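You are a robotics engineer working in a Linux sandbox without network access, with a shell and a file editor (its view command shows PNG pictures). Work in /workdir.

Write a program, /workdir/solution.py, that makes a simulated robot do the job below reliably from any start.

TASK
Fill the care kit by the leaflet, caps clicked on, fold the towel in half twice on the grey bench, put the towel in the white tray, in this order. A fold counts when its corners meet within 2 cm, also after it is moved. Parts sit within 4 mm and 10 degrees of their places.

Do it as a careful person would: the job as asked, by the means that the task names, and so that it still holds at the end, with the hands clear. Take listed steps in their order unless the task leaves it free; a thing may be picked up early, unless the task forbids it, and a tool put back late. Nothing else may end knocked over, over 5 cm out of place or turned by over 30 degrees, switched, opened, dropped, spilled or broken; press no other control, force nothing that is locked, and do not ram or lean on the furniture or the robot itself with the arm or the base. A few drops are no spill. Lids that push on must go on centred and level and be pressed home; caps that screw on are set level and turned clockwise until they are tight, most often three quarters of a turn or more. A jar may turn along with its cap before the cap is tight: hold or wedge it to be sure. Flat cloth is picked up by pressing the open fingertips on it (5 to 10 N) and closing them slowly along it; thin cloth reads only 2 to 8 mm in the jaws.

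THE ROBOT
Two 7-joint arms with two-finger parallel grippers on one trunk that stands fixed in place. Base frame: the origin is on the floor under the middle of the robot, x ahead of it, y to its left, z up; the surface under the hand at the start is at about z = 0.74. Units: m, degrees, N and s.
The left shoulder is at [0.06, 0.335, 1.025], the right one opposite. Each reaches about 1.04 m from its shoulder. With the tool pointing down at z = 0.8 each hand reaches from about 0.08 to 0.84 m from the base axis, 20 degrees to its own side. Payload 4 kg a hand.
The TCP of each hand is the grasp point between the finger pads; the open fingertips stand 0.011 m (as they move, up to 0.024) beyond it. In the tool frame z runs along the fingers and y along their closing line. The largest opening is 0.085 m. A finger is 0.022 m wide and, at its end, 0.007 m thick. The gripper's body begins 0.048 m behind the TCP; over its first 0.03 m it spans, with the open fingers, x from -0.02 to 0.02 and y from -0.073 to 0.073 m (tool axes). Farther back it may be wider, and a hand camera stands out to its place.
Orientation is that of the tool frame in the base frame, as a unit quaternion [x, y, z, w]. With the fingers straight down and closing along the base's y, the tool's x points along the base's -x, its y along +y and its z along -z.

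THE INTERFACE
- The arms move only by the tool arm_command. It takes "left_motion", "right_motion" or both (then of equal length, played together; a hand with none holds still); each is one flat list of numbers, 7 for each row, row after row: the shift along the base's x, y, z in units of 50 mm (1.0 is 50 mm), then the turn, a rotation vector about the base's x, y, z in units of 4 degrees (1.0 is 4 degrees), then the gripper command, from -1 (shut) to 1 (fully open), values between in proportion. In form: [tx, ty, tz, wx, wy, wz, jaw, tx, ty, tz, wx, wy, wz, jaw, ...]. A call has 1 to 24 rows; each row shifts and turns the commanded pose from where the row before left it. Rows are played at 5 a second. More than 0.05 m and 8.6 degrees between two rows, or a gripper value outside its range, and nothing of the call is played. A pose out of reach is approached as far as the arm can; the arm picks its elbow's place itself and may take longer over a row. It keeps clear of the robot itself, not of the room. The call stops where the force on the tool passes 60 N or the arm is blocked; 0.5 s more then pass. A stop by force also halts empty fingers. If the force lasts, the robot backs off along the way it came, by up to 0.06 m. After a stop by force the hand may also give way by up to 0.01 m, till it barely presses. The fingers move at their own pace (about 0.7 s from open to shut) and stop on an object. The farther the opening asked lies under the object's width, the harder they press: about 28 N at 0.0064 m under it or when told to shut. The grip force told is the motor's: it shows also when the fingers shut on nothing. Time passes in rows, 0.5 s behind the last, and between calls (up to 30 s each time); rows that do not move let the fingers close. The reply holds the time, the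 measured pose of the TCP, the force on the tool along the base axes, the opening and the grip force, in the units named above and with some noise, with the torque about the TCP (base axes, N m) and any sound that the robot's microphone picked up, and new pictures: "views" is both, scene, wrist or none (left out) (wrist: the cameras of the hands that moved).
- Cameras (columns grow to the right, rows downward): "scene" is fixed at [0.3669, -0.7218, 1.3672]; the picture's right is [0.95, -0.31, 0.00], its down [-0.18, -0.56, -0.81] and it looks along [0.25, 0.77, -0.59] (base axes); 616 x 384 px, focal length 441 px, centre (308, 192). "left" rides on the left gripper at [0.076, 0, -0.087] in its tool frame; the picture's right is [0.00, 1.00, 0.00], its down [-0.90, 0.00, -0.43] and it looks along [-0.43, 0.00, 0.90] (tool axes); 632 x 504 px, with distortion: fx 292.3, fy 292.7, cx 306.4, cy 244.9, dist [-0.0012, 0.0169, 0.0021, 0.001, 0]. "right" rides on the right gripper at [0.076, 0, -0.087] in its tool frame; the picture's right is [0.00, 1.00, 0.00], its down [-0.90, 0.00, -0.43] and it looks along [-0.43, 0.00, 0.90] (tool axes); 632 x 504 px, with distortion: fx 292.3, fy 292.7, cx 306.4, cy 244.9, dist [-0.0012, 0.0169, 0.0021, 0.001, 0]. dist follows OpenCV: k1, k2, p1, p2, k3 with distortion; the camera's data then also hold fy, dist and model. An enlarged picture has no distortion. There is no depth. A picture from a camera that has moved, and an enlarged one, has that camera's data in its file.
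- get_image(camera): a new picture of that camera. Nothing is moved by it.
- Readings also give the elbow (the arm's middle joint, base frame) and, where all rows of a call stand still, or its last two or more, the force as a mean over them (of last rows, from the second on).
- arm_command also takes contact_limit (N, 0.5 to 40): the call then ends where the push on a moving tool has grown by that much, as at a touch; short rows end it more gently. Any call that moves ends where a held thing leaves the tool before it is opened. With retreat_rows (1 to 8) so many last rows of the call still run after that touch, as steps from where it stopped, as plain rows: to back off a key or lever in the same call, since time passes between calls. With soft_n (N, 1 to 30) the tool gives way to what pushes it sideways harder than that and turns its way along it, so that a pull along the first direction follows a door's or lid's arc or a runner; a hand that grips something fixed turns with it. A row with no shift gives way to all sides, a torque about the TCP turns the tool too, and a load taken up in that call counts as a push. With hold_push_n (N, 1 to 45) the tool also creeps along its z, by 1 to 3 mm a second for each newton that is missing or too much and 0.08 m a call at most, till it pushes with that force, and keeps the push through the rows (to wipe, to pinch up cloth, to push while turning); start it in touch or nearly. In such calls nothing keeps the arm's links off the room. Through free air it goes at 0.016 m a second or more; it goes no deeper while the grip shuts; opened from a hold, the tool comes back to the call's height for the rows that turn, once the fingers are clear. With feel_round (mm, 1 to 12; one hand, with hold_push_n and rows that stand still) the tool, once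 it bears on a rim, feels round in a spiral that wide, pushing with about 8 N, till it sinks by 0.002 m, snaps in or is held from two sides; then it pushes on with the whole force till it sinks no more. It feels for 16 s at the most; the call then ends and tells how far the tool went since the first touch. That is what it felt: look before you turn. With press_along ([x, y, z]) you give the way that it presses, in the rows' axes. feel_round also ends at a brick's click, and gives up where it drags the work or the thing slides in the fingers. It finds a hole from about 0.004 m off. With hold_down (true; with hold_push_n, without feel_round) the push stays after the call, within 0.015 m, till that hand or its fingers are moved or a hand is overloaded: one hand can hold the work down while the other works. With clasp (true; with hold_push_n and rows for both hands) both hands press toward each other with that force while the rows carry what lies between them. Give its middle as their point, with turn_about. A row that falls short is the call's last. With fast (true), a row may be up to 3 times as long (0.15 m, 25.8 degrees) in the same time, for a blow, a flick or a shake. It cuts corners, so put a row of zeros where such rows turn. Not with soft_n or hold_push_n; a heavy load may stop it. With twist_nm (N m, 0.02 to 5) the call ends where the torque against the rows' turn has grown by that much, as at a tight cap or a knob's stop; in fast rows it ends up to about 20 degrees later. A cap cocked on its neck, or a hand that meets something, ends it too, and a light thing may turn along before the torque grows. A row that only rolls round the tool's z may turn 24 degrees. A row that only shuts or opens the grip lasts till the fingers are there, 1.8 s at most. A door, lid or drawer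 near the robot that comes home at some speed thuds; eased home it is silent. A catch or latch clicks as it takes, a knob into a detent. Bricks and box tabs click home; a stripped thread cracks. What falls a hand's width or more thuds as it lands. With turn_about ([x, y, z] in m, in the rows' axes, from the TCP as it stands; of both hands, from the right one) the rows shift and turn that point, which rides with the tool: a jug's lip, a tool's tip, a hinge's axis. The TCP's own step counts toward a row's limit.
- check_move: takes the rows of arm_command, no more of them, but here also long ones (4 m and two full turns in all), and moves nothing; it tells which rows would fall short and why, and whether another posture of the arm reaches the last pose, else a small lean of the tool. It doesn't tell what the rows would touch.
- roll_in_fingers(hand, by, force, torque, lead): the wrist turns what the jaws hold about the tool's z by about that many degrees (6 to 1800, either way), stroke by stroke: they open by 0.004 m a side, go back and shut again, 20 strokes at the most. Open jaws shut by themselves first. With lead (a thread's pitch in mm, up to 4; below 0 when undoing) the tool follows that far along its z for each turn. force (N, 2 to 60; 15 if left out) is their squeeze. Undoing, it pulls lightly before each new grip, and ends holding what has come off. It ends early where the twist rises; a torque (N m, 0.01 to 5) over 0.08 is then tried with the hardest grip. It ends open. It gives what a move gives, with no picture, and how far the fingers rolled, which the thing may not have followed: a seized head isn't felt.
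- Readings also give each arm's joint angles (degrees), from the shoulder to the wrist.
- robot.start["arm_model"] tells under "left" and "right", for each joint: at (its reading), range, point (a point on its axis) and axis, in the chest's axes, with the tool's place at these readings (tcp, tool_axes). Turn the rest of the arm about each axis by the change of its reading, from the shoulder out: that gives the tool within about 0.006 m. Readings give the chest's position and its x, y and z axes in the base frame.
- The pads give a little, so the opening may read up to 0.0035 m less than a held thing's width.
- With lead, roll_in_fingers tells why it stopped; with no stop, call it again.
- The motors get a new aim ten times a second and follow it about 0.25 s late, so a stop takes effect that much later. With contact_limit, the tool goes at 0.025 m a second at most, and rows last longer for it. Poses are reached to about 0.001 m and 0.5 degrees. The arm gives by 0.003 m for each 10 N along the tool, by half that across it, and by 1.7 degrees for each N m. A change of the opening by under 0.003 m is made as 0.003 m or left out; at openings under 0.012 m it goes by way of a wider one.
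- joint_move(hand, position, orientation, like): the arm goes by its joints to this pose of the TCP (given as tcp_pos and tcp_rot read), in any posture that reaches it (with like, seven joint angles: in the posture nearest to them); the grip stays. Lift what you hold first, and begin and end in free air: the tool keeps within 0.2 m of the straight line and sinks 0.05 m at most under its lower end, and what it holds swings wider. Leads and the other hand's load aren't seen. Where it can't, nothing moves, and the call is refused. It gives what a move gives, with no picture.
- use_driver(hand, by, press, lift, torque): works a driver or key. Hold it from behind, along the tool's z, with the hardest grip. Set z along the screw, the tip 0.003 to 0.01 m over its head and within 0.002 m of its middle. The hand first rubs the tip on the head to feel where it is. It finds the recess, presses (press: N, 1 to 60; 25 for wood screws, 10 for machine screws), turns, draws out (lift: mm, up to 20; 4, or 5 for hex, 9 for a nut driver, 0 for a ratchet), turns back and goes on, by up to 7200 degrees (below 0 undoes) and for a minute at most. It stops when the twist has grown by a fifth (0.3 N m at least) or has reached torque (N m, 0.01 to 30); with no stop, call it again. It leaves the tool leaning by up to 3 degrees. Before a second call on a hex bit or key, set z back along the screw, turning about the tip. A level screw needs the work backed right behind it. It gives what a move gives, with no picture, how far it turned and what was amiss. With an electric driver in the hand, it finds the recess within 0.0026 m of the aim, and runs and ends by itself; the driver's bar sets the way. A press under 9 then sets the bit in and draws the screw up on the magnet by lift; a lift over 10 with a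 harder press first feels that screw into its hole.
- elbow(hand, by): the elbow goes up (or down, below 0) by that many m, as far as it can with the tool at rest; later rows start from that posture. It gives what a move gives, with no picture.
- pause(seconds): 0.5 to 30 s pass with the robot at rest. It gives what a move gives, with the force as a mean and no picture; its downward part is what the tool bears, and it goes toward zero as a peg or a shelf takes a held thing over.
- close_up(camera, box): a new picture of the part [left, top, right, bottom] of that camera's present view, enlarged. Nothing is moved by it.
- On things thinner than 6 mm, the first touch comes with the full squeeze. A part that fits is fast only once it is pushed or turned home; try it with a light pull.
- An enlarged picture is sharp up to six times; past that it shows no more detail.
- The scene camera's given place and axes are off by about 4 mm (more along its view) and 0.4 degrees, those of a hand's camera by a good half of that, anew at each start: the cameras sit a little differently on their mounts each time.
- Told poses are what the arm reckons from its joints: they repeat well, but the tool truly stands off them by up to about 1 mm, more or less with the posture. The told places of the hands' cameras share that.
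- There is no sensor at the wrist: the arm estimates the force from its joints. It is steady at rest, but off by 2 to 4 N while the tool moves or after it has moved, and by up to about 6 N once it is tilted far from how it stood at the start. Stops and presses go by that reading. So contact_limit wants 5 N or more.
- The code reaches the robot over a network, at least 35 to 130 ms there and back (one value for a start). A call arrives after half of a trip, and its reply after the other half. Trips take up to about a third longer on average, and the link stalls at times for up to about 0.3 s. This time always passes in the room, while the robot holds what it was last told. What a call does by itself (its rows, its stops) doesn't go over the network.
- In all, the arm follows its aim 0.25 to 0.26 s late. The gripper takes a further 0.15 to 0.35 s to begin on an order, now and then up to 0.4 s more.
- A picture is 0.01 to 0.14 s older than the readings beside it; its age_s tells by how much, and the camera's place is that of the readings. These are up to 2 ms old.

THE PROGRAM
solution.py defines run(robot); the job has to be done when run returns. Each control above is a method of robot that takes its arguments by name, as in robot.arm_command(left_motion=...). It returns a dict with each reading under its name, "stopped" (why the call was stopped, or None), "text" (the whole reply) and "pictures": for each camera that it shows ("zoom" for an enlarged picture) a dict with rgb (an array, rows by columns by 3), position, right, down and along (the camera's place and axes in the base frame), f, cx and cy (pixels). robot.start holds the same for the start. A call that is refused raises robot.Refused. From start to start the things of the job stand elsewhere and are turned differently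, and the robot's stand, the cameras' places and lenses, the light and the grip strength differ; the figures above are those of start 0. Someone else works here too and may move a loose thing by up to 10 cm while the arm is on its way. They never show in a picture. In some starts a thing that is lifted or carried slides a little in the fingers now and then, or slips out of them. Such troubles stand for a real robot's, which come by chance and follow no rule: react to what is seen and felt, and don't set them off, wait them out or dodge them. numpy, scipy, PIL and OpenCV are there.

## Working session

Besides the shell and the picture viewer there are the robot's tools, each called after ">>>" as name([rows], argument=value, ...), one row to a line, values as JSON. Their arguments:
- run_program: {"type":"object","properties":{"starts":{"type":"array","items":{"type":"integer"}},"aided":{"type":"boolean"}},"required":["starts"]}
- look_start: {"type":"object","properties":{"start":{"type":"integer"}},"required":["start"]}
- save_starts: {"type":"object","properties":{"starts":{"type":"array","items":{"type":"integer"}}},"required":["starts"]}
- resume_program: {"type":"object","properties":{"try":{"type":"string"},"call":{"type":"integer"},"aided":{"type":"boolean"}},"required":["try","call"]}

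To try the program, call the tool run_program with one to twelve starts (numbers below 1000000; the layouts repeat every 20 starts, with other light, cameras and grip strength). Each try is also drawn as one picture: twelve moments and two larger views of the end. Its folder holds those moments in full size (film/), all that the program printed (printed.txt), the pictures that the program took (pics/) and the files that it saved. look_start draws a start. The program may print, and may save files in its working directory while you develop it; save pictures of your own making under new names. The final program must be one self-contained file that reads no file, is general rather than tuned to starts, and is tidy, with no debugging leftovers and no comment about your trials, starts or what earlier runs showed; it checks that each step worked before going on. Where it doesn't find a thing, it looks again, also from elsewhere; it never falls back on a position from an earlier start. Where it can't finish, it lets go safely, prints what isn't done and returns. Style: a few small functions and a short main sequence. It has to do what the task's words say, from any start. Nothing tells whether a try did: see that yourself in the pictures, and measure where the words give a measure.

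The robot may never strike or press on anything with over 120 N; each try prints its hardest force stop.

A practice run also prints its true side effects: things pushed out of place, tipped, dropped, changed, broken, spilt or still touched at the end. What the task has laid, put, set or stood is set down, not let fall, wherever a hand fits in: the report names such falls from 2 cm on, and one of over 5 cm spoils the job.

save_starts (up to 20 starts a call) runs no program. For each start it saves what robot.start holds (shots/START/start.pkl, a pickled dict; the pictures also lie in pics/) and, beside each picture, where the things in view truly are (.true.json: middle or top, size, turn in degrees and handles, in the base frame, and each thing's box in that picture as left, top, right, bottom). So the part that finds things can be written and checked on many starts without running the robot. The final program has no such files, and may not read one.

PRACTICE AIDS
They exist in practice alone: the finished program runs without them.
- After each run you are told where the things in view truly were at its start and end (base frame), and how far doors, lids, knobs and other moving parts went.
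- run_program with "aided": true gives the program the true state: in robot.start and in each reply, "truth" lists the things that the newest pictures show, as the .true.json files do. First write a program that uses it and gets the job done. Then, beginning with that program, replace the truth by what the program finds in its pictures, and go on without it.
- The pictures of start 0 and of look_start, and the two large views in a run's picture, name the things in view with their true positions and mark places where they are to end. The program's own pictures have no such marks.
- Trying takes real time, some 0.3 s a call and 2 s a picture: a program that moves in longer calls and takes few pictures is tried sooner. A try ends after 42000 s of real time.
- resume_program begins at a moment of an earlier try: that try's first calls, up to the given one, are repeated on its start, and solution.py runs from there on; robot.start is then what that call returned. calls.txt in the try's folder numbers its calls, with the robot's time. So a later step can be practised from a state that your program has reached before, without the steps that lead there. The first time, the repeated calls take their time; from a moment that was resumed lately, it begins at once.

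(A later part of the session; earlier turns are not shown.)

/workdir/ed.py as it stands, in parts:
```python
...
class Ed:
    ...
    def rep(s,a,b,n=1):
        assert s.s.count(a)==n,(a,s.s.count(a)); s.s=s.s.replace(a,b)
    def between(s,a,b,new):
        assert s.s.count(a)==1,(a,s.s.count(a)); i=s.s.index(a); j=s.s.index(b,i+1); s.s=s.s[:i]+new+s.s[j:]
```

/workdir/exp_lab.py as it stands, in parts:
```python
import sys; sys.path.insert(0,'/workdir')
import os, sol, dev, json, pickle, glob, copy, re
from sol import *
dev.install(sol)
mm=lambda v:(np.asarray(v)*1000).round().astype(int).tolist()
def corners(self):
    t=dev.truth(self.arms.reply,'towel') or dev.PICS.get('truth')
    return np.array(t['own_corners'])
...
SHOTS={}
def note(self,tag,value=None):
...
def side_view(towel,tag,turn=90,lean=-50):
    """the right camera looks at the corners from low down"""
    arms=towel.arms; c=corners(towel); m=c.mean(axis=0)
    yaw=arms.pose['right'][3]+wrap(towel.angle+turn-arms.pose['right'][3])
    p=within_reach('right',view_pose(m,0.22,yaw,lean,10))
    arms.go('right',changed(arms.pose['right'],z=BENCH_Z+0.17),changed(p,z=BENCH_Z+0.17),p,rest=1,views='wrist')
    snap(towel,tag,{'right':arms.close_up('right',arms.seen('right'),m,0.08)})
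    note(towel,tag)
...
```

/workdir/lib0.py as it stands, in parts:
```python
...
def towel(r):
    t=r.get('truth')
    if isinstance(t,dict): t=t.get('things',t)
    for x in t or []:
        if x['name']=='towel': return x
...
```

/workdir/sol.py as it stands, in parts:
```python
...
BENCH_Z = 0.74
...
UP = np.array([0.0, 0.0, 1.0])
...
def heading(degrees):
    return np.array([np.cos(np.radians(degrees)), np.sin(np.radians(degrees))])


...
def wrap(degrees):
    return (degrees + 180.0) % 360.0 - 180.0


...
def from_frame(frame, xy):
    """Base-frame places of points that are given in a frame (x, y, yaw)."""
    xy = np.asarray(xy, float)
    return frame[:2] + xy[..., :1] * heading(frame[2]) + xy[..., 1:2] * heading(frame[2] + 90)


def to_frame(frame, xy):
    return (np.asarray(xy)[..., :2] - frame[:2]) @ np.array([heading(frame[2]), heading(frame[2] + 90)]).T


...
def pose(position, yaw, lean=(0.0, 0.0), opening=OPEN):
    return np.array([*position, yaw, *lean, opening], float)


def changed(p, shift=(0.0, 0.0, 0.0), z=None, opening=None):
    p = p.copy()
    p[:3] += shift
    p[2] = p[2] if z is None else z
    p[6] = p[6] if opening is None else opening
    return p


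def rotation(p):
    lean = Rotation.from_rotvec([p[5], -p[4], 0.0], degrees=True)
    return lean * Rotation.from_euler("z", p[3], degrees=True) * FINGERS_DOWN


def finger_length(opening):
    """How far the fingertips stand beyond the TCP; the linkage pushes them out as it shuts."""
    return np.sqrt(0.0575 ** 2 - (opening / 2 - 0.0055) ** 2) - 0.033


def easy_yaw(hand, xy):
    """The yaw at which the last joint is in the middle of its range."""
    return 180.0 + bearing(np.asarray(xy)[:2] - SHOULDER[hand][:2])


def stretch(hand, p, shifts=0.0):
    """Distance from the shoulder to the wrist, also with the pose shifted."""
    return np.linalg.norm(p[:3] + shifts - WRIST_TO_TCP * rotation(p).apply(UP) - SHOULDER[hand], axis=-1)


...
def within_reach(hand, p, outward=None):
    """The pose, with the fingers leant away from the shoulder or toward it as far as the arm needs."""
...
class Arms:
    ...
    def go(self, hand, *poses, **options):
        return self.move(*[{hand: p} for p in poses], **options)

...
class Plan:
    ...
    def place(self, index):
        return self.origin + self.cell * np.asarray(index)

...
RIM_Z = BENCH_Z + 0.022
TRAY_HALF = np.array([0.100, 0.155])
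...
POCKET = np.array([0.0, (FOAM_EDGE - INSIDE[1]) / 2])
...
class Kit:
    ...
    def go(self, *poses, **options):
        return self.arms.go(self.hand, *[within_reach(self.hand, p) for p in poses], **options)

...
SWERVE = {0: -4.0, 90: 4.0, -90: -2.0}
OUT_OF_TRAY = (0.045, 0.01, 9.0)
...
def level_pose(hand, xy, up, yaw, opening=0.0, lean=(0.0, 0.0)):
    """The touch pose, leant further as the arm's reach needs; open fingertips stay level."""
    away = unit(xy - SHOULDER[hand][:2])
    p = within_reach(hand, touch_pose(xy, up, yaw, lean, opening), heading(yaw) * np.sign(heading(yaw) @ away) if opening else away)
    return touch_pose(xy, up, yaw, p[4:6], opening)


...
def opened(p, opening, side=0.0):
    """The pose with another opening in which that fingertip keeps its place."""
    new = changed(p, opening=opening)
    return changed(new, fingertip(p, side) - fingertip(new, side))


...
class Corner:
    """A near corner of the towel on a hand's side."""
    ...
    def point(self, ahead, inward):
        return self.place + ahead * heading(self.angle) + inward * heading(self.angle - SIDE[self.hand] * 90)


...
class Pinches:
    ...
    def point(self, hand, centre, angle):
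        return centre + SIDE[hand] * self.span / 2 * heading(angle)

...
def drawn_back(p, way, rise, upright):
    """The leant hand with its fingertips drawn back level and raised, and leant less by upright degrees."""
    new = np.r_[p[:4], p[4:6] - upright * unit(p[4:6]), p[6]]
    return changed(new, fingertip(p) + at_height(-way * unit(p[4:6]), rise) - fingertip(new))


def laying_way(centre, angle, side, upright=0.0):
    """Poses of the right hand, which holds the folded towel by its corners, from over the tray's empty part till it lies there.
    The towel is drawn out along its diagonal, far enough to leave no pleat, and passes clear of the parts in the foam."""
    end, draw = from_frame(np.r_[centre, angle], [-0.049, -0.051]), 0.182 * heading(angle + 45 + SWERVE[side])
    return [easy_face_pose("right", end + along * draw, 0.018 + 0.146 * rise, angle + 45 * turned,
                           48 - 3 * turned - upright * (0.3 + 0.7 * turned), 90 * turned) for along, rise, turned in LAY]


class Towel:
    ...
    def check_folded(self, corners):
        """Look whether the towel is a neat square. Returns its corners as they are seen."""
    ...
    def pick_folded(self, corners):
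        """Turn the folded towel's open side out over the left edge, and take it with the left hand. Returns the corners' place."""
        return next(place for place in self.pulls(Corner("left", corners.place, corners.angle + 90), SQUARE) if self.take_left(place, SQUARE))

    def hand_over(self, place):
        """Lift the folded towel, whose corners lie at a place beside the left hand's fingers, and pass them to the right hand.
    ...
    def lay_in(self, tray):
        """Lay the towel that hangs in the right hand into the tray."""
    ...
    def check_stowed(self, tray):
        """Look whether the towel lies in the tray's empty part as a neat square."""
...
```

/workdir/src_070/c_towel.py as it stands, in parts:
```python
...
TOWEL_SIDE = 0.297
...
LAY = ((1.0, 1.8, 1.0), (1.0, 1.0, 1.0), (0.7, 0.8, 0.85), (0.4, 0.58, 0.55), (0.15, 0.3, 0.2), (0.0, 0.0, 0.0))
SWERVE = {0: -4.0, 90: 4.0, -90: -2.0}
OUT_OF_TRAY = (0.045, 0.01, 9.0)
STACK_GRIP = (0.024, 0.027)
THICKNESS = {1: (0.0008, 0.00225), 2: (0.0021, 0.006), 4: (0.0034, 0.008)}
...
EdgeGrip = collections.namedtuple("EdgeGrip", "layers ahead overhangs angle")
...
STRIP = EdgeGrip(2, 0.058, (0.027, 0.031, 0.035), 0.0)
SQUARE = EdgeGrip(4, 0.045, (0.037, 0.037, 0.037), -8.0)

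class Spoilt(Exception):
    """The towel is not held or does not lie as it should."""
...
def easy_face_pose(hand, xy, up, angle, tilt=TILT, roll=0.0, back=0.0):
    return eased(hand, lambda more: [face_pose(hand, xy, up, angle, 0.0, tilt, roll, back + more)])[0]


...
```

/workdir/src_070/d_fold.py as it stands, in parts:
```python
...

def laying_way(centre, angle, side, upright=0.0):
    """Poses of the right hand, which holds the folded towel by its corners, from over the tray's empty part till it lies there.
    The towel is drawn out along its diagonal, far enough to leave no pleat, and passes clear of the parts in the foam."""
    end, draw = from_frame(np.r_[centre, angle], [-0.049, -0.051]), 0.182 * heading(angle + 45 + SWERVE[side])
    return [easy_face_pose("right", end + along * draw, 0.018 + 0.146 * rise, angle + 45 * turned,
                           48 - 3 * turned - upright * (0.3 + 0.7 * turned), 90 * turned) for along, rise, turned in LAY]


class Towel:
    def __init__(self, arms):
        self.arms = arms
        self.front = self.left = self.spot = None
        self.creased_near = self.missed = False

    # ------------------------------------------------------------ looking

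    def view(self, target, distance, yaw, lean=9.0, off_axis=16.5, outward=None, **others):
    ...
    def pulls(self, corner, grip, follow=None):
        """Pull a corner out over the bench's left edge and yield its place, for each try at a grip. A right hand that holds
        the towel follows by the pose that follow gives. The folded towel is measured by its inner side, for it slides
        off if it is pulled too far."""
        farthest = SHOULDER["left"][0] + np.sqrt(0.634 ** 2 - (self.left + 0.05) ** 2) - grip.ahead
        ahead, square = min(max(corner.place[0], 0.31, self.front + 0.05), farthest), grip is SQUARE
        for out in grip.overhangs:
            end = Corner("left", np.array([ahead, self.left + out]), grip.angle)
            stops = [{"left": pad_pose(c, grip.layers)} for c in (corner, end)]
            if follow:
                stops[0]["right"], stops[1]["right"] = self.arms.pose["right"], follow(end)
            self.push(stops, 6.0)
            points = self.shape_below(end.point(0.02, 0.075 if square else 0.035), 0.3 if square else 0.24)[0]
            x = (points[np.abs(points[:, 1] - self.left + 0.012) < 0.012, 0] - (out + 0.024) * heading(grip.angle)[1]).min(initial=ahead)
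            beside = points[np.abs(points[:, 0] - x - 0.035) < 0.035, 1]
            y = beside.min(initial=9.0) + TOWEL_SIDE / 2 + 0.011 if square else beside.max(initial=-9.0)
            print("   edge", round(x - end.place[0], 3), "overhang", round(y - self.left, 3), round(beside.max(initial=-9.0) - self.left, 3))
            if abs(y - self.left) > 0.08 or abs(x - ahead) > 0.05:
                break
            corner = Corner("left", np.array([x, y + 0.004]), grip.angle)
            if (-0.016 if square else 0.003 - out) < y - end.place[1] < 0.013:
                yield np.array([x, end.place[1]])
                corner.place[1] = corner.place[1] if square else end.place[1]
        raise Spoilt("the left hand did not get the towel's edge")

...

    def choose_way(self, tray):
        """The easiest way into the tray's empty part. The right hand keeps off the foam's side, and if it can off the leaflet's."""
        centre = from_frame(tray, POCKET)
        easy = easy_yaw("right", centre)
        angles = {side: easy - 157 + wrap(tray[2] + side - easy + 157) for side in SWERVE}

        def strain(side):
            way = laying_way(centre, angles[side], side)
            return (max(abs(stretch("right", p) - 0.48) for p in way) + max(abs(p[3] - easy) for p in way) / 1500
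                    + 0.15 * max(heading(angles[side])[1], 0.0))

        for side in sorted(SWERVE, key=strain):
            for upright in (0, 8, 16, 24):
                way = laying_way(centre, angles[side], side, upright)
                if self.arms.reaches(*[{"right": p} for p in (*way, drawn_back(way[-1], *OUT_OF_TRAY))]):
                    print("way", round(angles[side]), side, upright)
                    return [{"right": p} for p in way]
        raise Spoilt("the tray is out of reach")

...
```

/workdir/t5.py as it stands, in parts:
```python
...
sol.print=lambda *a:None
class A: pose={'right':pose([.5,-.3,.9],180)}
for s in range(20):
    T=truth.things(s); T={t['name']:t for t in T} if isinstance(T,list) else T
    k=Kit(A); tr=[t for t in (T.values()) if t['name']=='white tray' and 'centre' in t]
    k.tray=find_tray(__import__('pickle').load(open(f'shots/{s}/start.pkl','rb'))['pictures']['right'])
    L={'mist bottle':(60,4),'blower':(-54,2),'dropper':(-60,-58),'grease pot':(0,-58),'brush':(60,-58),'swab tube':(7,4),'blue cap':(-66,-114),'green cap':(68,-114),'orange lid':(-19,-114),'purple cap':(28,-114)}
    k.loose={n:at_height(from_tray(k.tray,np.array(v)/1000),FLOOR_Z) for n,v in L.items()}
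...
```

View /workdir/viz/a.png

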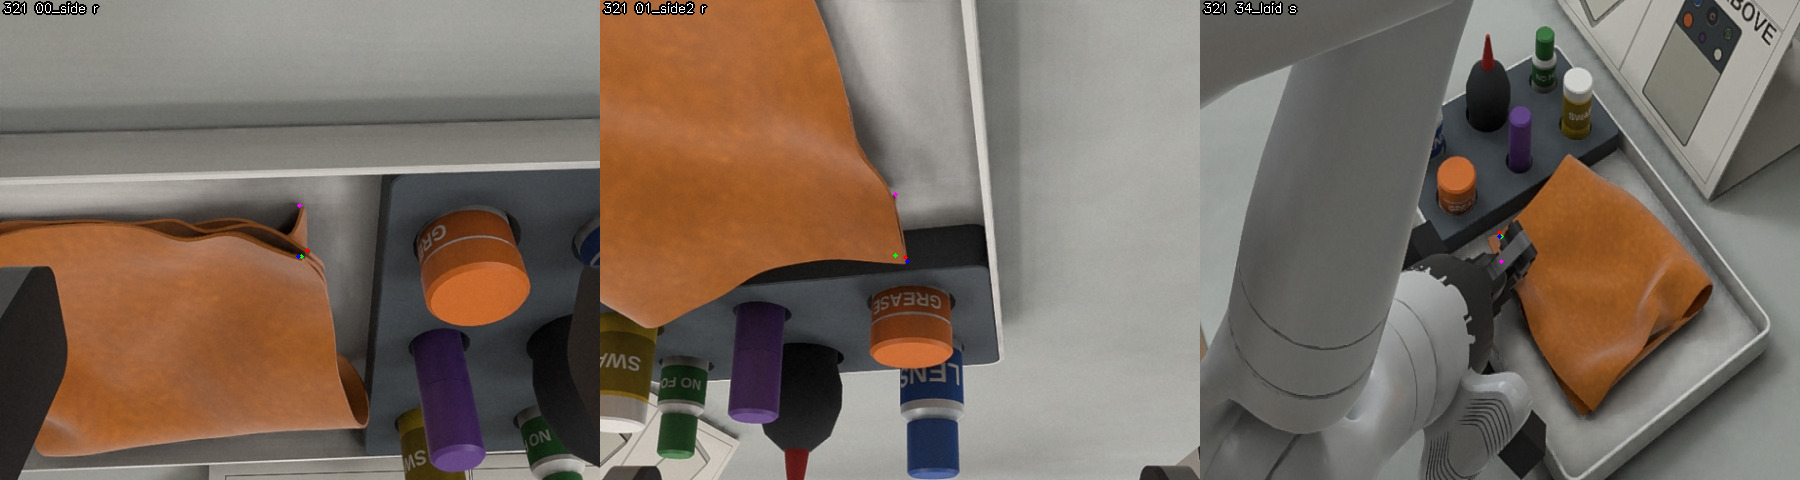

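```bash
cd /workdir; cat >> exp_lab.py <<'E'
def iron(towel,tray,gap=0.007,start=0.045,end=0.0,lean=15,press=False):
    arms=towel.arms; a=towel.angle; corner=Corner('right',from_frame(np.r_[from_frame(tray,POCKET),a],[-0.074,-0.074]),a)
    yaw=arms.pose['right'][3]
    ps=[level_pose('right',corner.point(d,d),0.004+gap,yaw,0.0,lean*heading(a+90)) for d in (start,end)]
    arms.go('right',changed(ps[0],0.05*UP),step=0.04,rest=1); arms.go('right',ps[0],step=0.015,rest=1); note(towel,'down')
    arms.go('right',ps[1],step=0.008,rest=1); note(towel,'stroked')
    arms.go('right',changed(ps[1],0.06*UP),step=0.02,rest=1); note(towel,'ironed')
E
cp exp_lab.py solution.py; cat > variant.py <<'E'
iron(towel,tray,0.007,0.05,0.004)
side_view(towel,'side',90)
E
```

```text
(no output)
```

>>> resume_program(try="070_start321", call=284, aided=true)

```text
start 321: the program ran to its end; ended at 647 s after 7 calls; force stops 0; side effects: none; picture: runs/072_start321/film.png
truly, at the start (base frame, m): white tray middle [0.536, -0.372, 0.751], turned 1.0 degrees; lens mist bottle middle [0.596, -0.367, 0.781], turned 1.0 degrees; black dust blower middle [0.482, -0.37, 0.79], turned 1.0 degrees; anti-fog dropper middle [0.477, -0.43, 0.774], turned 1.0 degrees; seal grease pot middle [0.537, -0.43, 0.761], turned 1.0 degrees; purple lens brush middle [0.597, -0.429, 0.773], turned 1.0 degrees; yellow swab tube middle [0.543, -0.368, 0.775], turned 1.0 degrees; blue mist cap middle [0.471, -0.486, 0.756], turned 1.0 degrees; green dropper cap middle [0.605, -0.485, 0.754], turned 1.0 degrees; orange grease lid middle [0.518, -0.486, 0.749], turned 1.0 degrees; purple brush cap middle [0.565, -0.486, 0.757], turned 1.0 degrees; towel middle [0.494, 0.056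, 0.768], its own corners [[0.596, 0.022, 0.742], [0.56, 0.118, 0.741], [0.413, 0.06, 0.742], [0.461, -0.016, 0.741]], 29% lying open; grey bench top [0.648, -0.286, 0.74], turned 90.0 degrees; white tray top [0.537, -0.427, 0.744], turned 1.0 degrees; teal t-shirt middle [0.658, -0.806, 0.772], its own corners (two of the hem, then the upper outer ends) [[0.643, -0.72, 0.742], [0.661, -0.797, 0.741], [0.559, -0.854, 0.741], [0.732, -0.749, 0.741]], the middle of its top edge [0.63, -0.896, 0.742], 21% lying open; care kit leaflet middle [0.772, -0.202, 0.873], turned -91.0 degrees
truly, at the end (base frame, m): white tray middle [0.536, -0.372, 0.751], turned 0.0 degrees; lens mist bottle middle [0.47, -0.249, 0.783], turned 2.0 degrees; black dust blower middle [0.536, -0.249, 0.792], turned 0.0 degrees; anti-fog dropper middle [0.6, -0.247, 0.776], turned -4.0 degrees; seal grease pot middle [0.471, -0.303, 0.763], turned 1.0 degrees; purple lens brush middle [0.536, -0.305, 0.775], turned 2.0 degrees; yellow swab tube middle [0.6, -0.302, 0.777], turned 0.0 degrees; blue mist cap middle [0.47, -0.249, 0.812], turned 0.0 degrees; green dropper cap middle [0.6, -0.247, 0.8], turned -2.0 degrees; orange grease lid middle [0.471, -0.303, 0.78], turned 0.0 degrees; purple brush cap middle [0.536, -0.305, 0.795], turned -1.0 degrees; towel middle [0.53, -0.407, 0.752], its own corners [[0.459, -0.338, 0.752], [0.46, -0.339, 0.753], [0.453, -0.336, 0.755], [0.468, -0.36, 0.745]], 26% lying open; grey bench top [0.648, -0.286, 0.74], turned 90.0 degrees; white tray top [0.536, -0.427, 0.744], turned 0.0 degrees; care kit leaflet middle [0.772, -0.202, 0.873], turned -91.0 degrees
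down z [7, 30, 30, 33] rel [[-2, -3], [0, 0], [1, -4]] max 26 F [2, 2]
stroked z [5, 10, 11, 13] rel [[-22, -10], [-21, -8], [-24, -15]] max 29 F [2, 2]
ironed z [5, 12, 13, 15] rel [[-22, -9], [-21, -8], [-24, -15]] max 30 F [3, 2]
side z [5, 12, 13, 15] rel [[-22, -9], [-21, -8], [-24, -15]] max 30 F [2, 1]
parts []
in tray [[-77, 89], [-76, 88], [-83, 91], [-69, 67]]
```

```bash
cd /workdir; cat > t47.py <<'E'
"""corners (3,0,1,2) relative to the bench's left edge at the last slid/under/gripped: [x rel c1, out, z]"""
import sys,glob,re,ast,numpy as np
for run in sys.argv[1:]:
  for d in sorted(glob.glob(f'runs/{run}_start*')):
    T=open(d+'/log.txt').read()
    if 'FOLD2' not in T: continue
    left=eval(re.findall(r'^bench (\[.*?\])',T,re.M)[-1])[1]*1000
    L=T[T.rindex('FOLD2'):].split('\n'); o={}
    for i,l in enumerate(L):
        if l.startswith(('slid','under','gripped')):
            o[l[:4]]=np.array(ast.literal_eval(re.search(r'\[\[.*\]\]',L[i+1])[0]))[[3,0,1,2]]
            if l[0]=='g': x=eval(re.search(r'\|l (\[.*?\])',l)[1])[0]*1000
    if len(o)==3: print(d[5:8],d[-3:],*[k+str((v-[x,left,0]).round().astype(int).tolist()).replace(' ','') for k,v in o.items()],re.findall(r'overhang (\S+)',T)[-1])
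E
python3 t47.py 070 062
```

```text
070 320 slid[[-38,20,-25],[-41,34,-15],[-42,32,-12],[-42,27,-7]] unde[[-37,35,-1],[-42,37,9],[-42,36,10],[-41,31,10]] grip[[-37,36,4],[-42,38,11],[-41,36,17],[-39,29,21]] 0.04
070 321 slid[[-30,19,-30],[-35,34,-10],[-38,32,-7],[-43,33,-5]] unde[[-27,40,4],[-36,36,9],[-38,34,10],[-43,35,12]] grip[[-27,39,5],[-36,36,9],[-38,32,14],[-43,33,17]] 0.044
070 322 slid[[-35,19,-23],[-35,32,-12],[-44,30,-6],[-42,25,-2]] unde[[-35,32,0],[-35,35,6],[-44,32,9],[-41,26,10]] grip[[-34,32,4],[-34,35,12],[-43,32,16],[-40,26,16]] 0.033
070 323 slid[[-41,11,-31],[-41,19,-30],[-33,20,-13],[-44,31,-9]] unde[[-32,27,-8],[-37,35,-9],[-31,27,4],[-43,33,10]] grip[[-26,7,-16],[-37,42,-3],[-34,33,13],[-41,34,24]] 0.045
070 324 slid[[-36,20,-27],[-36,28,-23],[-40,31,-20],[-43,27,-12]] unde[[-35,38,1],[-36,40,7],[-39,40,8],[-42,35,7]] grip[[-36,37,4],[-37,39,10],[-40,40,11],[-43,35,10]] 0.043
070 325 slid[[-36,20,-21],[-37,30,-8],[-39,32,-7],[-41,26,2]] unde[[-36,30,3],[-37,30,11],[-39,32,13],[-41,24,16]] grip[[-35,30,2],[-37,28,15],[-39,30,18],[-40,24,19]] 0.034
070 326 slid[[-37,23,1],[-44,34,-9],[-36,21,5],[-39,28,-11]] unde[[-37,22,10],[-42,37,3],[-36,20,13],[-39,31,2]] grip[[-37,22,13],[-43,35,7],[-35,20,16],[-38,31,5]] 0.038
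070 327 slid[[-38,18,-26],[-39,34,-22],[-44,30,-14],[-43,24,-6]] unde[[-37,35,-1],[-38,44,6],[-43,37,9],[-41,30,10]] grip[[-37,36,-1],[-39,46,7],[-42,37,13],[-40,31,15]] 0.035
070 328 slid[[-43,12,-32],[-39,32,-30],[-49,29,-22],[-46,30,-20]] unde[[-29,18,-18],[-35,48,3],[-43,41,-1],[-41,41,3]] grip[[-29,20,-19],[-39,49,10],[-48,41,13],[-45,40,16]] 0.049
070 330 slid[[-40,21,-15],[-36,31,-15],[-46,31,-8],[-42,32,-9]] unde[[-38,28,1],[-36,37,9],[-46,34,11],[-42,35,12]] grip[[-39,27,5],[-37,36,14],[-46,32,19],[-42,34,20]] 0.041
070 331 slid[[-32,19,-26],[-35,33,-8],[-32,35,-9],[-41,31,-3]] unde[[-30,36,6],[-36,34,13],[-33,36,14],[-41,32,13]] grip[[-29,35,7],[-36,34,15],[-33,35,15],[-41,30,18]] 0.044
062 280 slid[[-35,22,-26],[-48,37,-8],[-38,37,-5],[-45,25,-1]] unde[[-34,37,3],[-50,39,8],[-39,38,12],[-44,27,8]] grip[[-32,37,5],[-50,39,10],[-39,38,17],[-45,28,12]] 0.036
062 282 slid[[-35,20,-24],[-38,34,-12],[-45,33,-2],[-45,27,0]] unde[[-35,34,1],[-39,36,10],[-45,33,12],[-45,27,11]] grip[[-34,34,3],[-38,36,15],[-42,29,23],[-42,26,22]] 0.038
062 285 slid[[-35,20,-27],[-39,29,-19],[-37,34,-10],[-41,33,-7]] unde[[-32,37,4],[-38,38,7],[-38,35,17],[-42,34,18]] grip[[-33,37,6],[-38,37,7],[-39,33,21],[-42,31,22]] 0.041
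062 288 slid[[-37,20,-26],[-39,34,-14],[-48,28,-11],[-44,28,-9]] unde[[-37,36,1],[-40,38,7],[-47,32,3],[-43,32,7]] grip[[-37,36,5],[-41,38,14],[-47,32,10],[-43,32,14]] 0.041
062 289 slid[[-32,18,-28],[-39,28,-21],[-40,36,-10],[-40,38,-9]] unde[[-31,37,5],[-38,39,6],[-40,37,17],[-40,38,20]] grip[[-30,36,6],[-39,37,12],[-40,35,22],[-38,35,24]] 0.043
062 291 slid[[-32,15,-28],[-31,25,-22],[-41,32,-8],[-41,33,-7]] unde[[-28,16,0],[-29,33,24],[-40,28,29],[-39,28,31]] grip[[-20,6,-5],[-34,35,10],[-41,29,21],[-39,30,22]] 0.041
062 292 slid[[-26,30,-20],[-38,25,-24],[-41,23,0],[-24,32,-21]] unde[[-26,39,7],[-37,43,-7],[-41,24,9],[-22,40,8]] grip[[-28,38,13],[-41,47,4],[-42,23,8],[-24,38,13]] 0.041
062 293 slid[[-32,20,-31],[-36,32,-29],[-42,28,-6],[-40,34,-8]] unde[[-31,40,3],[-35,46,5],[-45,30,13],[-41,36,15]] grip[[-30,40,6],[-36,44,14],[-43,26,23],[-40,34,24]] 0.043
062 294 slid[[-41,19,-7],[-32,30,-21],[-43,23,14],[-39,33,-10]] unde[[-42,22,2],[-31,39,8],[-45,21,19],[-39,36,5]] grip[[-40,23,2],[-30,39,9],[-41,15,28],[-39,37,8]] 0.033
```

```bash
cd /workdir; cat > t48.py <<'E'
"""laying ways: leans and clearance of the hand's model to the rim"""
import numpy as np, sol, json
from sol import *
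def body(q):
    w=q[6]/2; pts=[]
    Z,Xs,Ys=np.transpose([(finger_length(q[6]),0.011,w+0.007),(0.0,0.011,w+0.009),(-0.02,0.014,w+0.02),(-0.035,0.018,w+0.03),(-0.05,0.02,max(w+0.03,0.05)),(-0.075,0.02,0.065),(-0.1,0.038,0.06)])
    for z in np.arange(Z[0],-0.1,-0.001):
        x,y=np.interp(-z,-Z,Xs),np.interp(-z,-Z,Ys); pts+=[(a*x,b*y,z) for a in(-1,0,1) for b in(-1,1)]
    pts+=[(x,y,z) for x in(0.06,0.095) for y in(-0.025,0,0.025) for z in(-0.08,-0.12)]
    return q[:3]+rotation(q).apply(pts)
for s,tray in json.load(open('trays.json')).items():
    tray=np.array(tray); centre=from_frame(tray,POCKET); easy=easy_yaw('right',centre)
    angles={side: easy-157+wrap(tray[2]+side-easy+157) for side in SWERVE}
    def strain(side):
        way=laying_way(centre,angles[side],side)
        return max(abs(stretch("right",p)-0.48) for p in way)+max(abs(p[3]-easy) for p in way)/1500+0.15*max(heading(angles[side])[1],0.0)
    side=min(SWERVE,key=strain); a=angles[side]; way=laying_way(centre,a,side)
    out=opened(way[-1],0.018,1.0); path=[*np.linspace(way[-2],way[-1],6),*np.linspace(out,within_reach('right',drawn_back(out,*OUT_OF_TRAY)),6)]
    cl=[]
    for p in path:
        b=body(p); q=np.abs(to_frame(tray,b)); rim=np.abs((q-TRAY_HALF).max(1)+0.001)<0.003
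        cl.append(min((b[rim,2]-RIM_Z).min(initial=0.099),b[:,2].min()-BENCH_Z))
    print(s,side,round(a),'lean',[to_frame(np.r_[0,0,a],p[4:6]).round().astype(int).tolist() for p in way],'L',[round(float(stretch('right',p)),2) for p in way[1::2]],'clear',round(min(cl[:6])*1000),round(min(cl[6:])*1000))
E
python3 t48.py; grep -h "^laid" runs/070_start*/log.txt | cut -d'|' -f3
```

```text
0 90 -105 lean [[-32, 32], [-32, 32], [-28, 36], [-19, 42], [-7, 47], [0, 48]] L [0.4, 0.32, 0.39] clear 11 4
1 -90 -89 lean [[-32, 32], [-32, 32], [-28, 36], [-19, 42], [-20, 45], [-27, 48]] L [0.53, 0.33, 0.27] clear 1 0
2 90 -98 lean [[-32, 32], [-32, 32], [-28, 36], [-19, 42], [2, 48], [2, 48]] L [0.44, 0.28, 0.27] clear 10 3
3 -90 -104 lean [[-32, 32], [-32, 32], [-28, 36], [-19, 42], [-31, 43], [-38, 48]] L [0.48, 0.29, 0.27] clear -6 -5
4 0 -21 lean [[-32, 32], [-32, 32], [-28, 36], [-19, 42], [-7, 47], [0, 48]] L [0.65, 0.51, 0.39] clear 10 3
5 -90 -7 lean [[-30, 33], [-32, 32], [-28, 36], [-19, 42], [-7, 47], [0, 48]] L [0.69, 0.58, 0.49] clear 11 4
6 0 -14 lean [[-24, 40], [-29, 35], [-28, 36], [-19, 42], [-7, 47], [0, 48]] L [0.71, 0.57, 0.43] clear 10 3
7 90 165 lean [[-32, 32], [-32, 32], [-28, 36], [-19, 42], [-7, 47], [-12, 48]] L [0.43, 0.6, 0.71] clear 7 1
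8 0 -10 lean [[-32, 32], [-32, 32], [-28, 36], [-19, 42], [-7, 47], [0, 48]] L [0.6, 0.52, 0.47] clear 10 3
9 90 -86 lean [[-32, 32], [-32, 32], [-28, 36], [-19, 42], [-5, 47], [0, 48]] L [0.42, 0.28, 0.29] clear 11 4
10 -90 -73 lean [[-32, 32], [-32, 32], [-28, 36], [-19, 42], [-7, 47], [-7, 48]] L [0.56, 0.39, 0.28] clear 9 2
11 0 165 lean [[-23, 41], [-28, 35], [-28, 36], [-19, 42], [-7, 47], [0, 48]] L [0.27, 0.41, 0.57] clear 10 3
12 90 -9 lean [[-32, 32], [-32, 32], [-28, 36], [-19, 42], [-7, 47], [0, 48]] L [0.55, 0.44, 0.36] clear 11 4
13 90 0 lean [[-32, 32], [-32, 32], [-28, 36], [-19, 42], [-7, 47], [0, 48]] L [0.65, 0.56, 0.5] clear 11 4
14 0 178 lean [[-32, 32], [-32, 32], [-28, 36], [-19, 42], [-7, 47], [0, 48]] L [0.32, 0.49, 0.65] clear 10 3
15 0 185 lean [[-23, 41], [-28, 35], [-28, 36], [-19, 42], [-7, 47], [0, 48]] L [0.27, 0.42, 0.59] clear 10 3
16 90 -58 lean [[-32, 32], [-32, 32], [-28, 36], [-19, 42], [-17, 45], [-24, 48]] L [0.54, 0.34, 0.28] clear 3 -1
17 -90 -59 lean [[-32, 32], [-32, 32], [-28, 36], [-19, 42], [-7, 47], [0, 48]] L [0.65, 0.45, 0.28] clear 11 4
18 0 -8 lean [[-25, 39], [-30, 33], [-28, 36], [-19, 42], [-7, 47], [0, 48]] L [0.71, 0.58, 0.46] clear 10 3
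19 0 -21 lean [[-32, 32], [-32, 32], [-28, 36], [-19, 42], [-7, 47], [0, 48]] L [0.68, 0.54, 0.43] clear 10 3
r [0.533, -0.104, 0.774] F[-0.1, -0.1, 0.0] w3.8
r [0.467, -0.388, 0.774] F[-2.1, -1.5, 10.7] w4.3
r [0.5, -0.211, 0.774] F[0.1, 1.9, 0.3] w5.1
r [0.463, -0.424, 0.779] F[4.8, -8.2, 29.7] w4.0
r [0.381, -0.431, 0.775] F[-2.5, 0.0, 5.9] w4.5
r [0.419, -0.472, 0.775] F[3.0, 2.4, -1.6] w4.4
r [0.489, -0.325, 0.775] F[-0.4, 0.2, 2.7] w4.0
r [0.742, -0.388, 0.774] F[2.1, 0.6, -0.4] w5.5
r [0.276, -0.542, 0.773] F[0.5, -1.8, -0.6] w4.4
r [0.297, -0.507, 0.774] F[-0.2, -0.6, 1.4] w4.4
r [0.496, -0.276, 0.774] F[-1.3, 0.6, 0.3] w4.1
```

```bash
cd /workdir; python3 - <<'E'
from ed import Ed
with Ed('src/c_towel.py') as e:
    e.rep('STACK_GRIP = (0.024, 0.027)','STACK_GRIP = (0.015, 0.032)')
    e.rep('SQUARE = EdgeGrip(4, 0.045, (0.037, 0.037, 0.037), -8.0)','SQUARE = EdgeGrip(4, 0.049, (0.031, 0.031, 0.031), -8.0)')
with Ed('src/d_fold.py') as e:
    e.between('def laying_way(','class Towel:','''def laying_way(centre, angle, swerve, tilts):
    """Poses of the right hand, which holds the folded towel by its corners, from over the tray's empty part till it lies there.
    The towel is drawn out along its diagonal, far enough to leave no pleat, and swerves to pass clear of the parts in the foam."""
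    end, draw = from_frame(np.r_[centre, angle], [-0.058, -0.047]), 0.182 * heading(angle + 45 + swerve)
    return [easy_face_pose("right", end + along * draw, 0.018 + 0.146 * rise, angle + 45 * turned, np.interp(turned, [0, 1], tilts), 90 * turned)
            for along, rise, turned in LAY]


''')
    e.between('    def choose_way(self, tray):','        raise Spoilt("the tray is out of reach")','''    def choose_way(self, tray):
        """The easiest way into the tray's empty part. The right hand keeps off the foam's side, and if it can off the leaflet's;
        leant too far, it would touch the rim."""
        centre = from_frame(tray, POCKET)
        easy, ways = easy_yaw("right", centre), []
        for side, tilts in itertools.product(SWERVE, LAY_TILTS):
            angle = easy - 157 + wrap(tray[2] + side - easy + 157)
            way = laying_way(centre, angle, SWERVE[side], tilts)
            strain = max(abs(stretch("right", p) - 0.48) for p in way) + max(abs(p[3] - easy) for p in way) / 1500
            lean = max(np.linalg.norm(p[4:6]) for p in way)
            ways.append((strain + 0.15 * max(heading(angle)[1], 0.0) + 0.03 * max(lean - 50, 0.0) - sum(tilts) / 200, way))
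        for _, way in sorted(ways, key=lambda option: option[0]):
            if self.arms.reaches(*[{"right": p} for p in (*way, drawn_back(way[-1], *OUT_OF_TRAY))]):
                print("way", round(way[-1][3] - 180), np.round([np.linalg.norm(p[4:6]) for p in way]).tolist())
                return [{"right": p} for p in way]
''')
    e.rep('''beside.min(initial=9.0) + TOWEL_SIDE / 2 + 0.011 if square''','''beside.min(initial=9.0) + TOWEL_SIDE / 2 + 0.007 if square''')
    e.rep('''            if (-0.016 if square else 0.003 - out) < y - end.place[1] < 0.013:
                yield np.array([x, end.place[1]])
''','''            if (-0.01 < y - end.place[1] < 0.008) if square else (0.003 - out < y - end.place[1] < 0.013):
                yield np.array([x, (y + end.place[1]) / 2 - 0.002 if square else end.place[1]])
''')
with Ed('src/c_towel.py') as e:
    e.rep('OUT_OF_TRAY =','LAY_TILTS = ((48, 45), (45, 37), (43, 29), (41, 21), (42, 45), (36, 42))\nOUT_OF_TRAY =')
with Ed('t48.py') as e:
    e.between("    angles={side:","    out=opened","""    class A:
        def reaches(self,*g): return all(0.255<stretch('right',p['right'])<0.722 for p in g)
    import io,contextlib,time; t=time.time()
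    with contextlib.redirect_stdout(io.StringIO()): way=[g['right'] for g in Towel(A()).choose_way(tray)]
    a=way[-1][3]-180; side=round(wrap(a-tray[2])); t=time.time()-t
""")
E
./build.sh; time python3 t48.py
```

```text
0 90 -105 lean [[-32, 32], [-32, 32], [-28, 36], [-19, 42], [-7, 47], [0, 48]] L [0.41, 0.33, 0.4] clear 11 3
1 0 1 lean [[-13, 39], [-21, 31], [-24, 30], [-17, 37], [-7, 43], [0, 45]] L [0.71, 0.64, 0.57] clear 13 3
2 90 -98 lean [[-32, 32], [-32, 32], [-28, 36], [-19, 42], [-1, 48], [0, 48]] L [0.44, 0.28, 0.28] clear 11 3
3 0 -14 lean [[-19, 45], [-25, 39], [-28, 36], [-19, 42], [-7, 47], [0, 48]] L [0.71, 0.63, 0.53] clear 11 3
4 0 -21 lean [[-32, 32], [-32, 32], [-28, 36], [-19, 42], [-7, 47], [0, 48]] L [0.64, 0.5, 0.38] clear 11 3
5 -90 -7 lean [[-32, 32], [-32, 32], [-28, 36], [-19, 42], [-7, 47], [0, 48]] L [0.68, 0.57, 0.48] clear 11 3
6 0 -14 lean [[-25, 38], [-30, 33], [-28, 36], [-19, 42], [-7, 47], [0, 48]] L [0.71, 0.56, 0.42] clear 11 3
7 90 165 lean [[-32, 32], [-32, 32], [-28, 36], [-19, 42], [-7, 47], [-13, 48]] L [0.44, 0.6, 0.71] clear 7 1
8 0 -10 lean [[-32, 32], [-32, 32], [-28, 36], [-19, 42], [-7, 47], [0, 48]] L [0.59, 0.51, 0.46] clear 11 3
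9 90 -86 lean [[-32, 32], [-32, 32], [-28, 36], [-19, 42], [-7, 47], [0, 48]] L [0.43, 0.29, 0.3] clear 11 3
10 0 17 lean [[-32, 32], [-32, 32], [-28, 36], [-19, 42], [-7, 47], [0, 48]] L [0.63, 0.61, 0.61] clear 11 3
11 0 165 lean [[-23, 40], [-28, 35], [-28, 36], [-19, 42], [-7, 47], [0, 48]] L [0.28, 0.42, 0.58] clear 11 3
12 90 -9 lean [[-32, 32], [-32, 32], [-28, 36], [-19, 42], [-7, 47], [0, 48]] L [0.54, 0.43, 0.36] clear 11 3
13 90 0 lean [[-32, 32], [-32, 32], [-28, 36], [-19, 42], [-7, 47], [0, 48]] L [0.64, 0.56, 0.49] clear 11 3
14 0 178 lean [[-32, 32], [-32, 32], [-28, 36], [-19, 42], [-7, 47], [0, 48]] L [0.32, 0.49, 0.66] clear 11 3
15 0 185 lean [[-23, 40], [-29, 35], [-28, 36], [-19, 42], [-7, 47], [0, 48]] L [0.27, 0.42, 0.59] clear 11 3
16 90 -58 lean [[-32, 32], [-32, 32], [-28, 35], [-18, 40], [-16, 41], [-22, 42]] L [0.54, 0.34, 0.27] clear 9 4
17 -90 -59 lean [[-32, 32], [-32, 32], [-28, 36], [-19, 42], [-7, 47], [0, 48]] L [0.65, 0.45, 0.28] clear 11 3
18 0 -8 lean [[-27, 37], [-32, 32], [-28, 36], [-19, 42], [-7, 47], [0, 48]] L [0.71, 0.57, 0.45] clear 11 3
19 0 -21 lean [[-32, 32], [-32, 32], [-28, 36], [-19, 42], [-7, 47], [0, 48]] L [0.67, 0.53, 0.42] clear 11 3
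real	0m2.345s
user	0m2.475s
sys	0m0.029s
```

```bash
cd /workdir; cat >> exp_lab.py <<'E'
def finish(towel,tray):
    towel.angle=0.0
    cs=towel.check_folded(Corner('right',corners(towel)[3,:2],0.0))
    towel.hand_over(towel.pick_folded(cs))
    way=towel.choose_way(tray); towel.angle=way[-1]['right'][3]-180; towel.choose_way=lambda t:way
    towel.lay_in(tray)
    try: towel.check_stowed(tray)
    except Failed as e: print(e)
SHOTS.update(offered=['right'],combed=['right'],passed=['scene'],END=['scene'])
E
sed -i "s/^import os, sol, dev,/import builtins, os, sol, dev,/; s/^dev.install(sol)/dev.install(sol); sol.print=builtins.print/" exp_lab.py; cp exp_lab.py solution.py; echo "finish(towel,tray)" > variant.py; grep -n "def install" -A12 dev.py
```

```text
19:def install(sol):
20-    sol.print=log
21-    if hasattr(sol,'Towel'): sol.Towel.note=note
22-    if hasattr(sol,'Kit'): sol.Kit.note=kitnote
23-    play=sol.Arms.play
24-    def p(self,paths,**o):
25-        why=play(self,paths,**o)
26-        if why and 'as was asked' not in why:
27-            log('!!',why,{h:np.round(v[-1],3).tolist() for h,v in paths.items()}); (lambda *a: None)('!!',[l for l in self.reply['text'].split('\n') if not any(k in l for k in('chest','torque','elbow:','grip','tcp_rot'))])
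28-        return why
29-    sol.Arms.play=p
30-def watch(robot,arms):
31-    """log every call with a sound, and things that moved while not held (aided only)"""
```

>>> resume_program(try="070_start321", call=247, aided=true)

```text
start 321: the program ran to its end; ended at 640 s after 37 calls; force stops 0; side effects: none; picture: runs/073_start321/film.png
truly, at the start (base frame, m): white tray middle [0.536, -0.372, 0.751], turned 1.0 degrees; lens mist bottle middle [0.596, -0.367, 0.781], turned 1.0 degrees; black dust blower middle [0.482, -0.37, 0.79], turned 1.0 degrees; anti-fog dropper middle [0.477, -0.43, 0.774], turned 1.0 degrees; seal grease pot middle [0.537, -0.43, 0.761], turned 1.0 degrees; purple lens brush middle [0.597, -0.429, 0.773], turned 1.0 degrees; yellow swab tube middle [0.543, -0.368, 0.775], turned 1.0 degrees; blue mist cap middle [0.471, -0.486, 0.756], turned 1.0 degrees; green dropper cap middle [0.605, -0.485, 0.754], turned 1.0 degrees; orange grease lid middle [0.518, -0.486, 0.749], turned 1.0 degrees; purple brush cap middle [0.565, -0.486, 0.757], turned 1.0 degrees; towel middle [0.494, 0.056, 0.768], its own corners [[0.596, 0.022, 0.742], [0.56, 0.118, 0.741], [0.413, 0.06, 0.742], [0.461, -0.016, 0.741]], 29% lying open; grey bench top [0.648, -0.286, 0.74], turned 90.0 degrees; white tray top [0.537, -0.427, 0.744], turned 1.0 degrees; teal t-shirt middle [0.658, -0.806, 0.772], its own corners (two of the hem, then the upper outer ends) [[0.643, -0.72, 0.742], [0.661, -0.797, 0.741], [0.559, -0.854, 0.741], [0.732, -0.749, 0.741]], the middle of its top edge [0.63, -0.896, 0.742], 21% lying open; care kit leaflet middle [0.772, -0.202, 0.873], turned -91.0 degrees
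truly, at the end (base frame, m): white tray middle [0.536, -0.372, 0.751], turned 0.0 degrees; lens mist bottle middle [0.47, -0.249, 0.783], turned 2.0 degrees; black dust blower middle [0.536, -0.248, 0.792], turned 0.0 degrees; anti-fog dropper middle [0.6, -0.247, 0.776], turned -4.0 degrees; seal grease pot middle [0.472, -0.303, 0.763], turned 1.0 degrees; purple lens brush middle [0.536, -0.305, 0.775], turned 2.0 degrees; yellow swab tube middle [0.6, -0.302, 0.777], turned 1.0 degrees; blue mist cap middle [0.47, -0.249, 0.812], turned 0.0 degrees; green dropper cap middle [0.6, -0.247, 0.8], turned -2.0 degrees; orange grease lid middle [0.472, -0.303, 0.78], turned 0.0 degrees; purple brush cap middle [0.536, -0.305, 0.795], turned -1.0 degrees; towel middle [0.536, -0.434, 0.75], its own corners [[0.459, -0.497, 0.75], [0.458, -0.492, 0.75], [0.457, -0.495, 0.752], [0.457, -0.499, 0.745]], 26% lying open; grey bench top [0.648, -0.286, 0.74], turned 90.0 degrees; white tray top [0.537, -0.427, 0.744], turned 0.0 degrees; care kit leaflet middle [0.772, -0.202, 0.873], turned -91.0 degrees
FOLD2 z [1, 7, 8, 11] rel [[4, -5], [7, -7], [7, -13]] max 18 F [2, 2]
   corner [([373.0, 73.0], 98, 0.7)]
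   neat [158.0, 162.0] 0.0231 0.905
slid z [-24, -1, 1, 3] rel [[-6, 10], [-9, 8], [-14, 9]] max 32 F [2, 2]
   edge 0.0 overhang 0.033 0.028
under z [1, 8, 9, 11] rel [[-7, -4], [-10, -6], [-15, -5]] max 19 F [3, 0]
gripped z [3, 8, 12, 14] rel [[-8, -3], [-10, -6], [-15, -5]] max 19 F [5, 0]
   left off [[-31, -7, -29], [-39, -2, -28], [-41, 3, -26], [-46, 5, -28]] w 4.3
offered z [275, 271, 268, 269] rel [[5, -5], [17, -6], [20, -12]] max 24 F [1, 1]
combed z [275, 271, 268, 270] rel [[3, -4], [13, -6], [15, -11]] max 19 F [1, 3]
   right off [[-22, 1, -18], [-18, 0, -20], [-15, -1, -23], [-17, -2, -28]] w 4.3
both z [343, 342, 342, 346] rel [[0, -4], [1, -8], [2, -11]] max 12 F [2, 3]
passed z [343, 342, 342, 346] rel [[1, -4], [2, -8], [3, -11]] max 12 F [3, 3]
way 0 [41.0, 38.0, 38.0, 41.0, 43.0, 45.0]
overtray z [307, 307, 308, 312] rel [[4, -3], [6, -4], [7, -6]] max 10 F [3, 1]
laid z [30, 32, 35, 39] rel [[3, -1], [4, -2], [3, -5]] max 11 F [3, 1]
off z [5, 10, 10, 12] rel [[2, 2], [1, 7], [0, 4]] max 9 F [3, 1]
END z [5, 10, 10, 12] rel [[2, 2], [1, 7], [0, 4]] max 9 F [2, 1]
   neat [152.0, 167.0] 0.0229 0.905
parts []
in tray [[-79, -70], [-80, -65], [-81, -68], [-81, -72]]
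```

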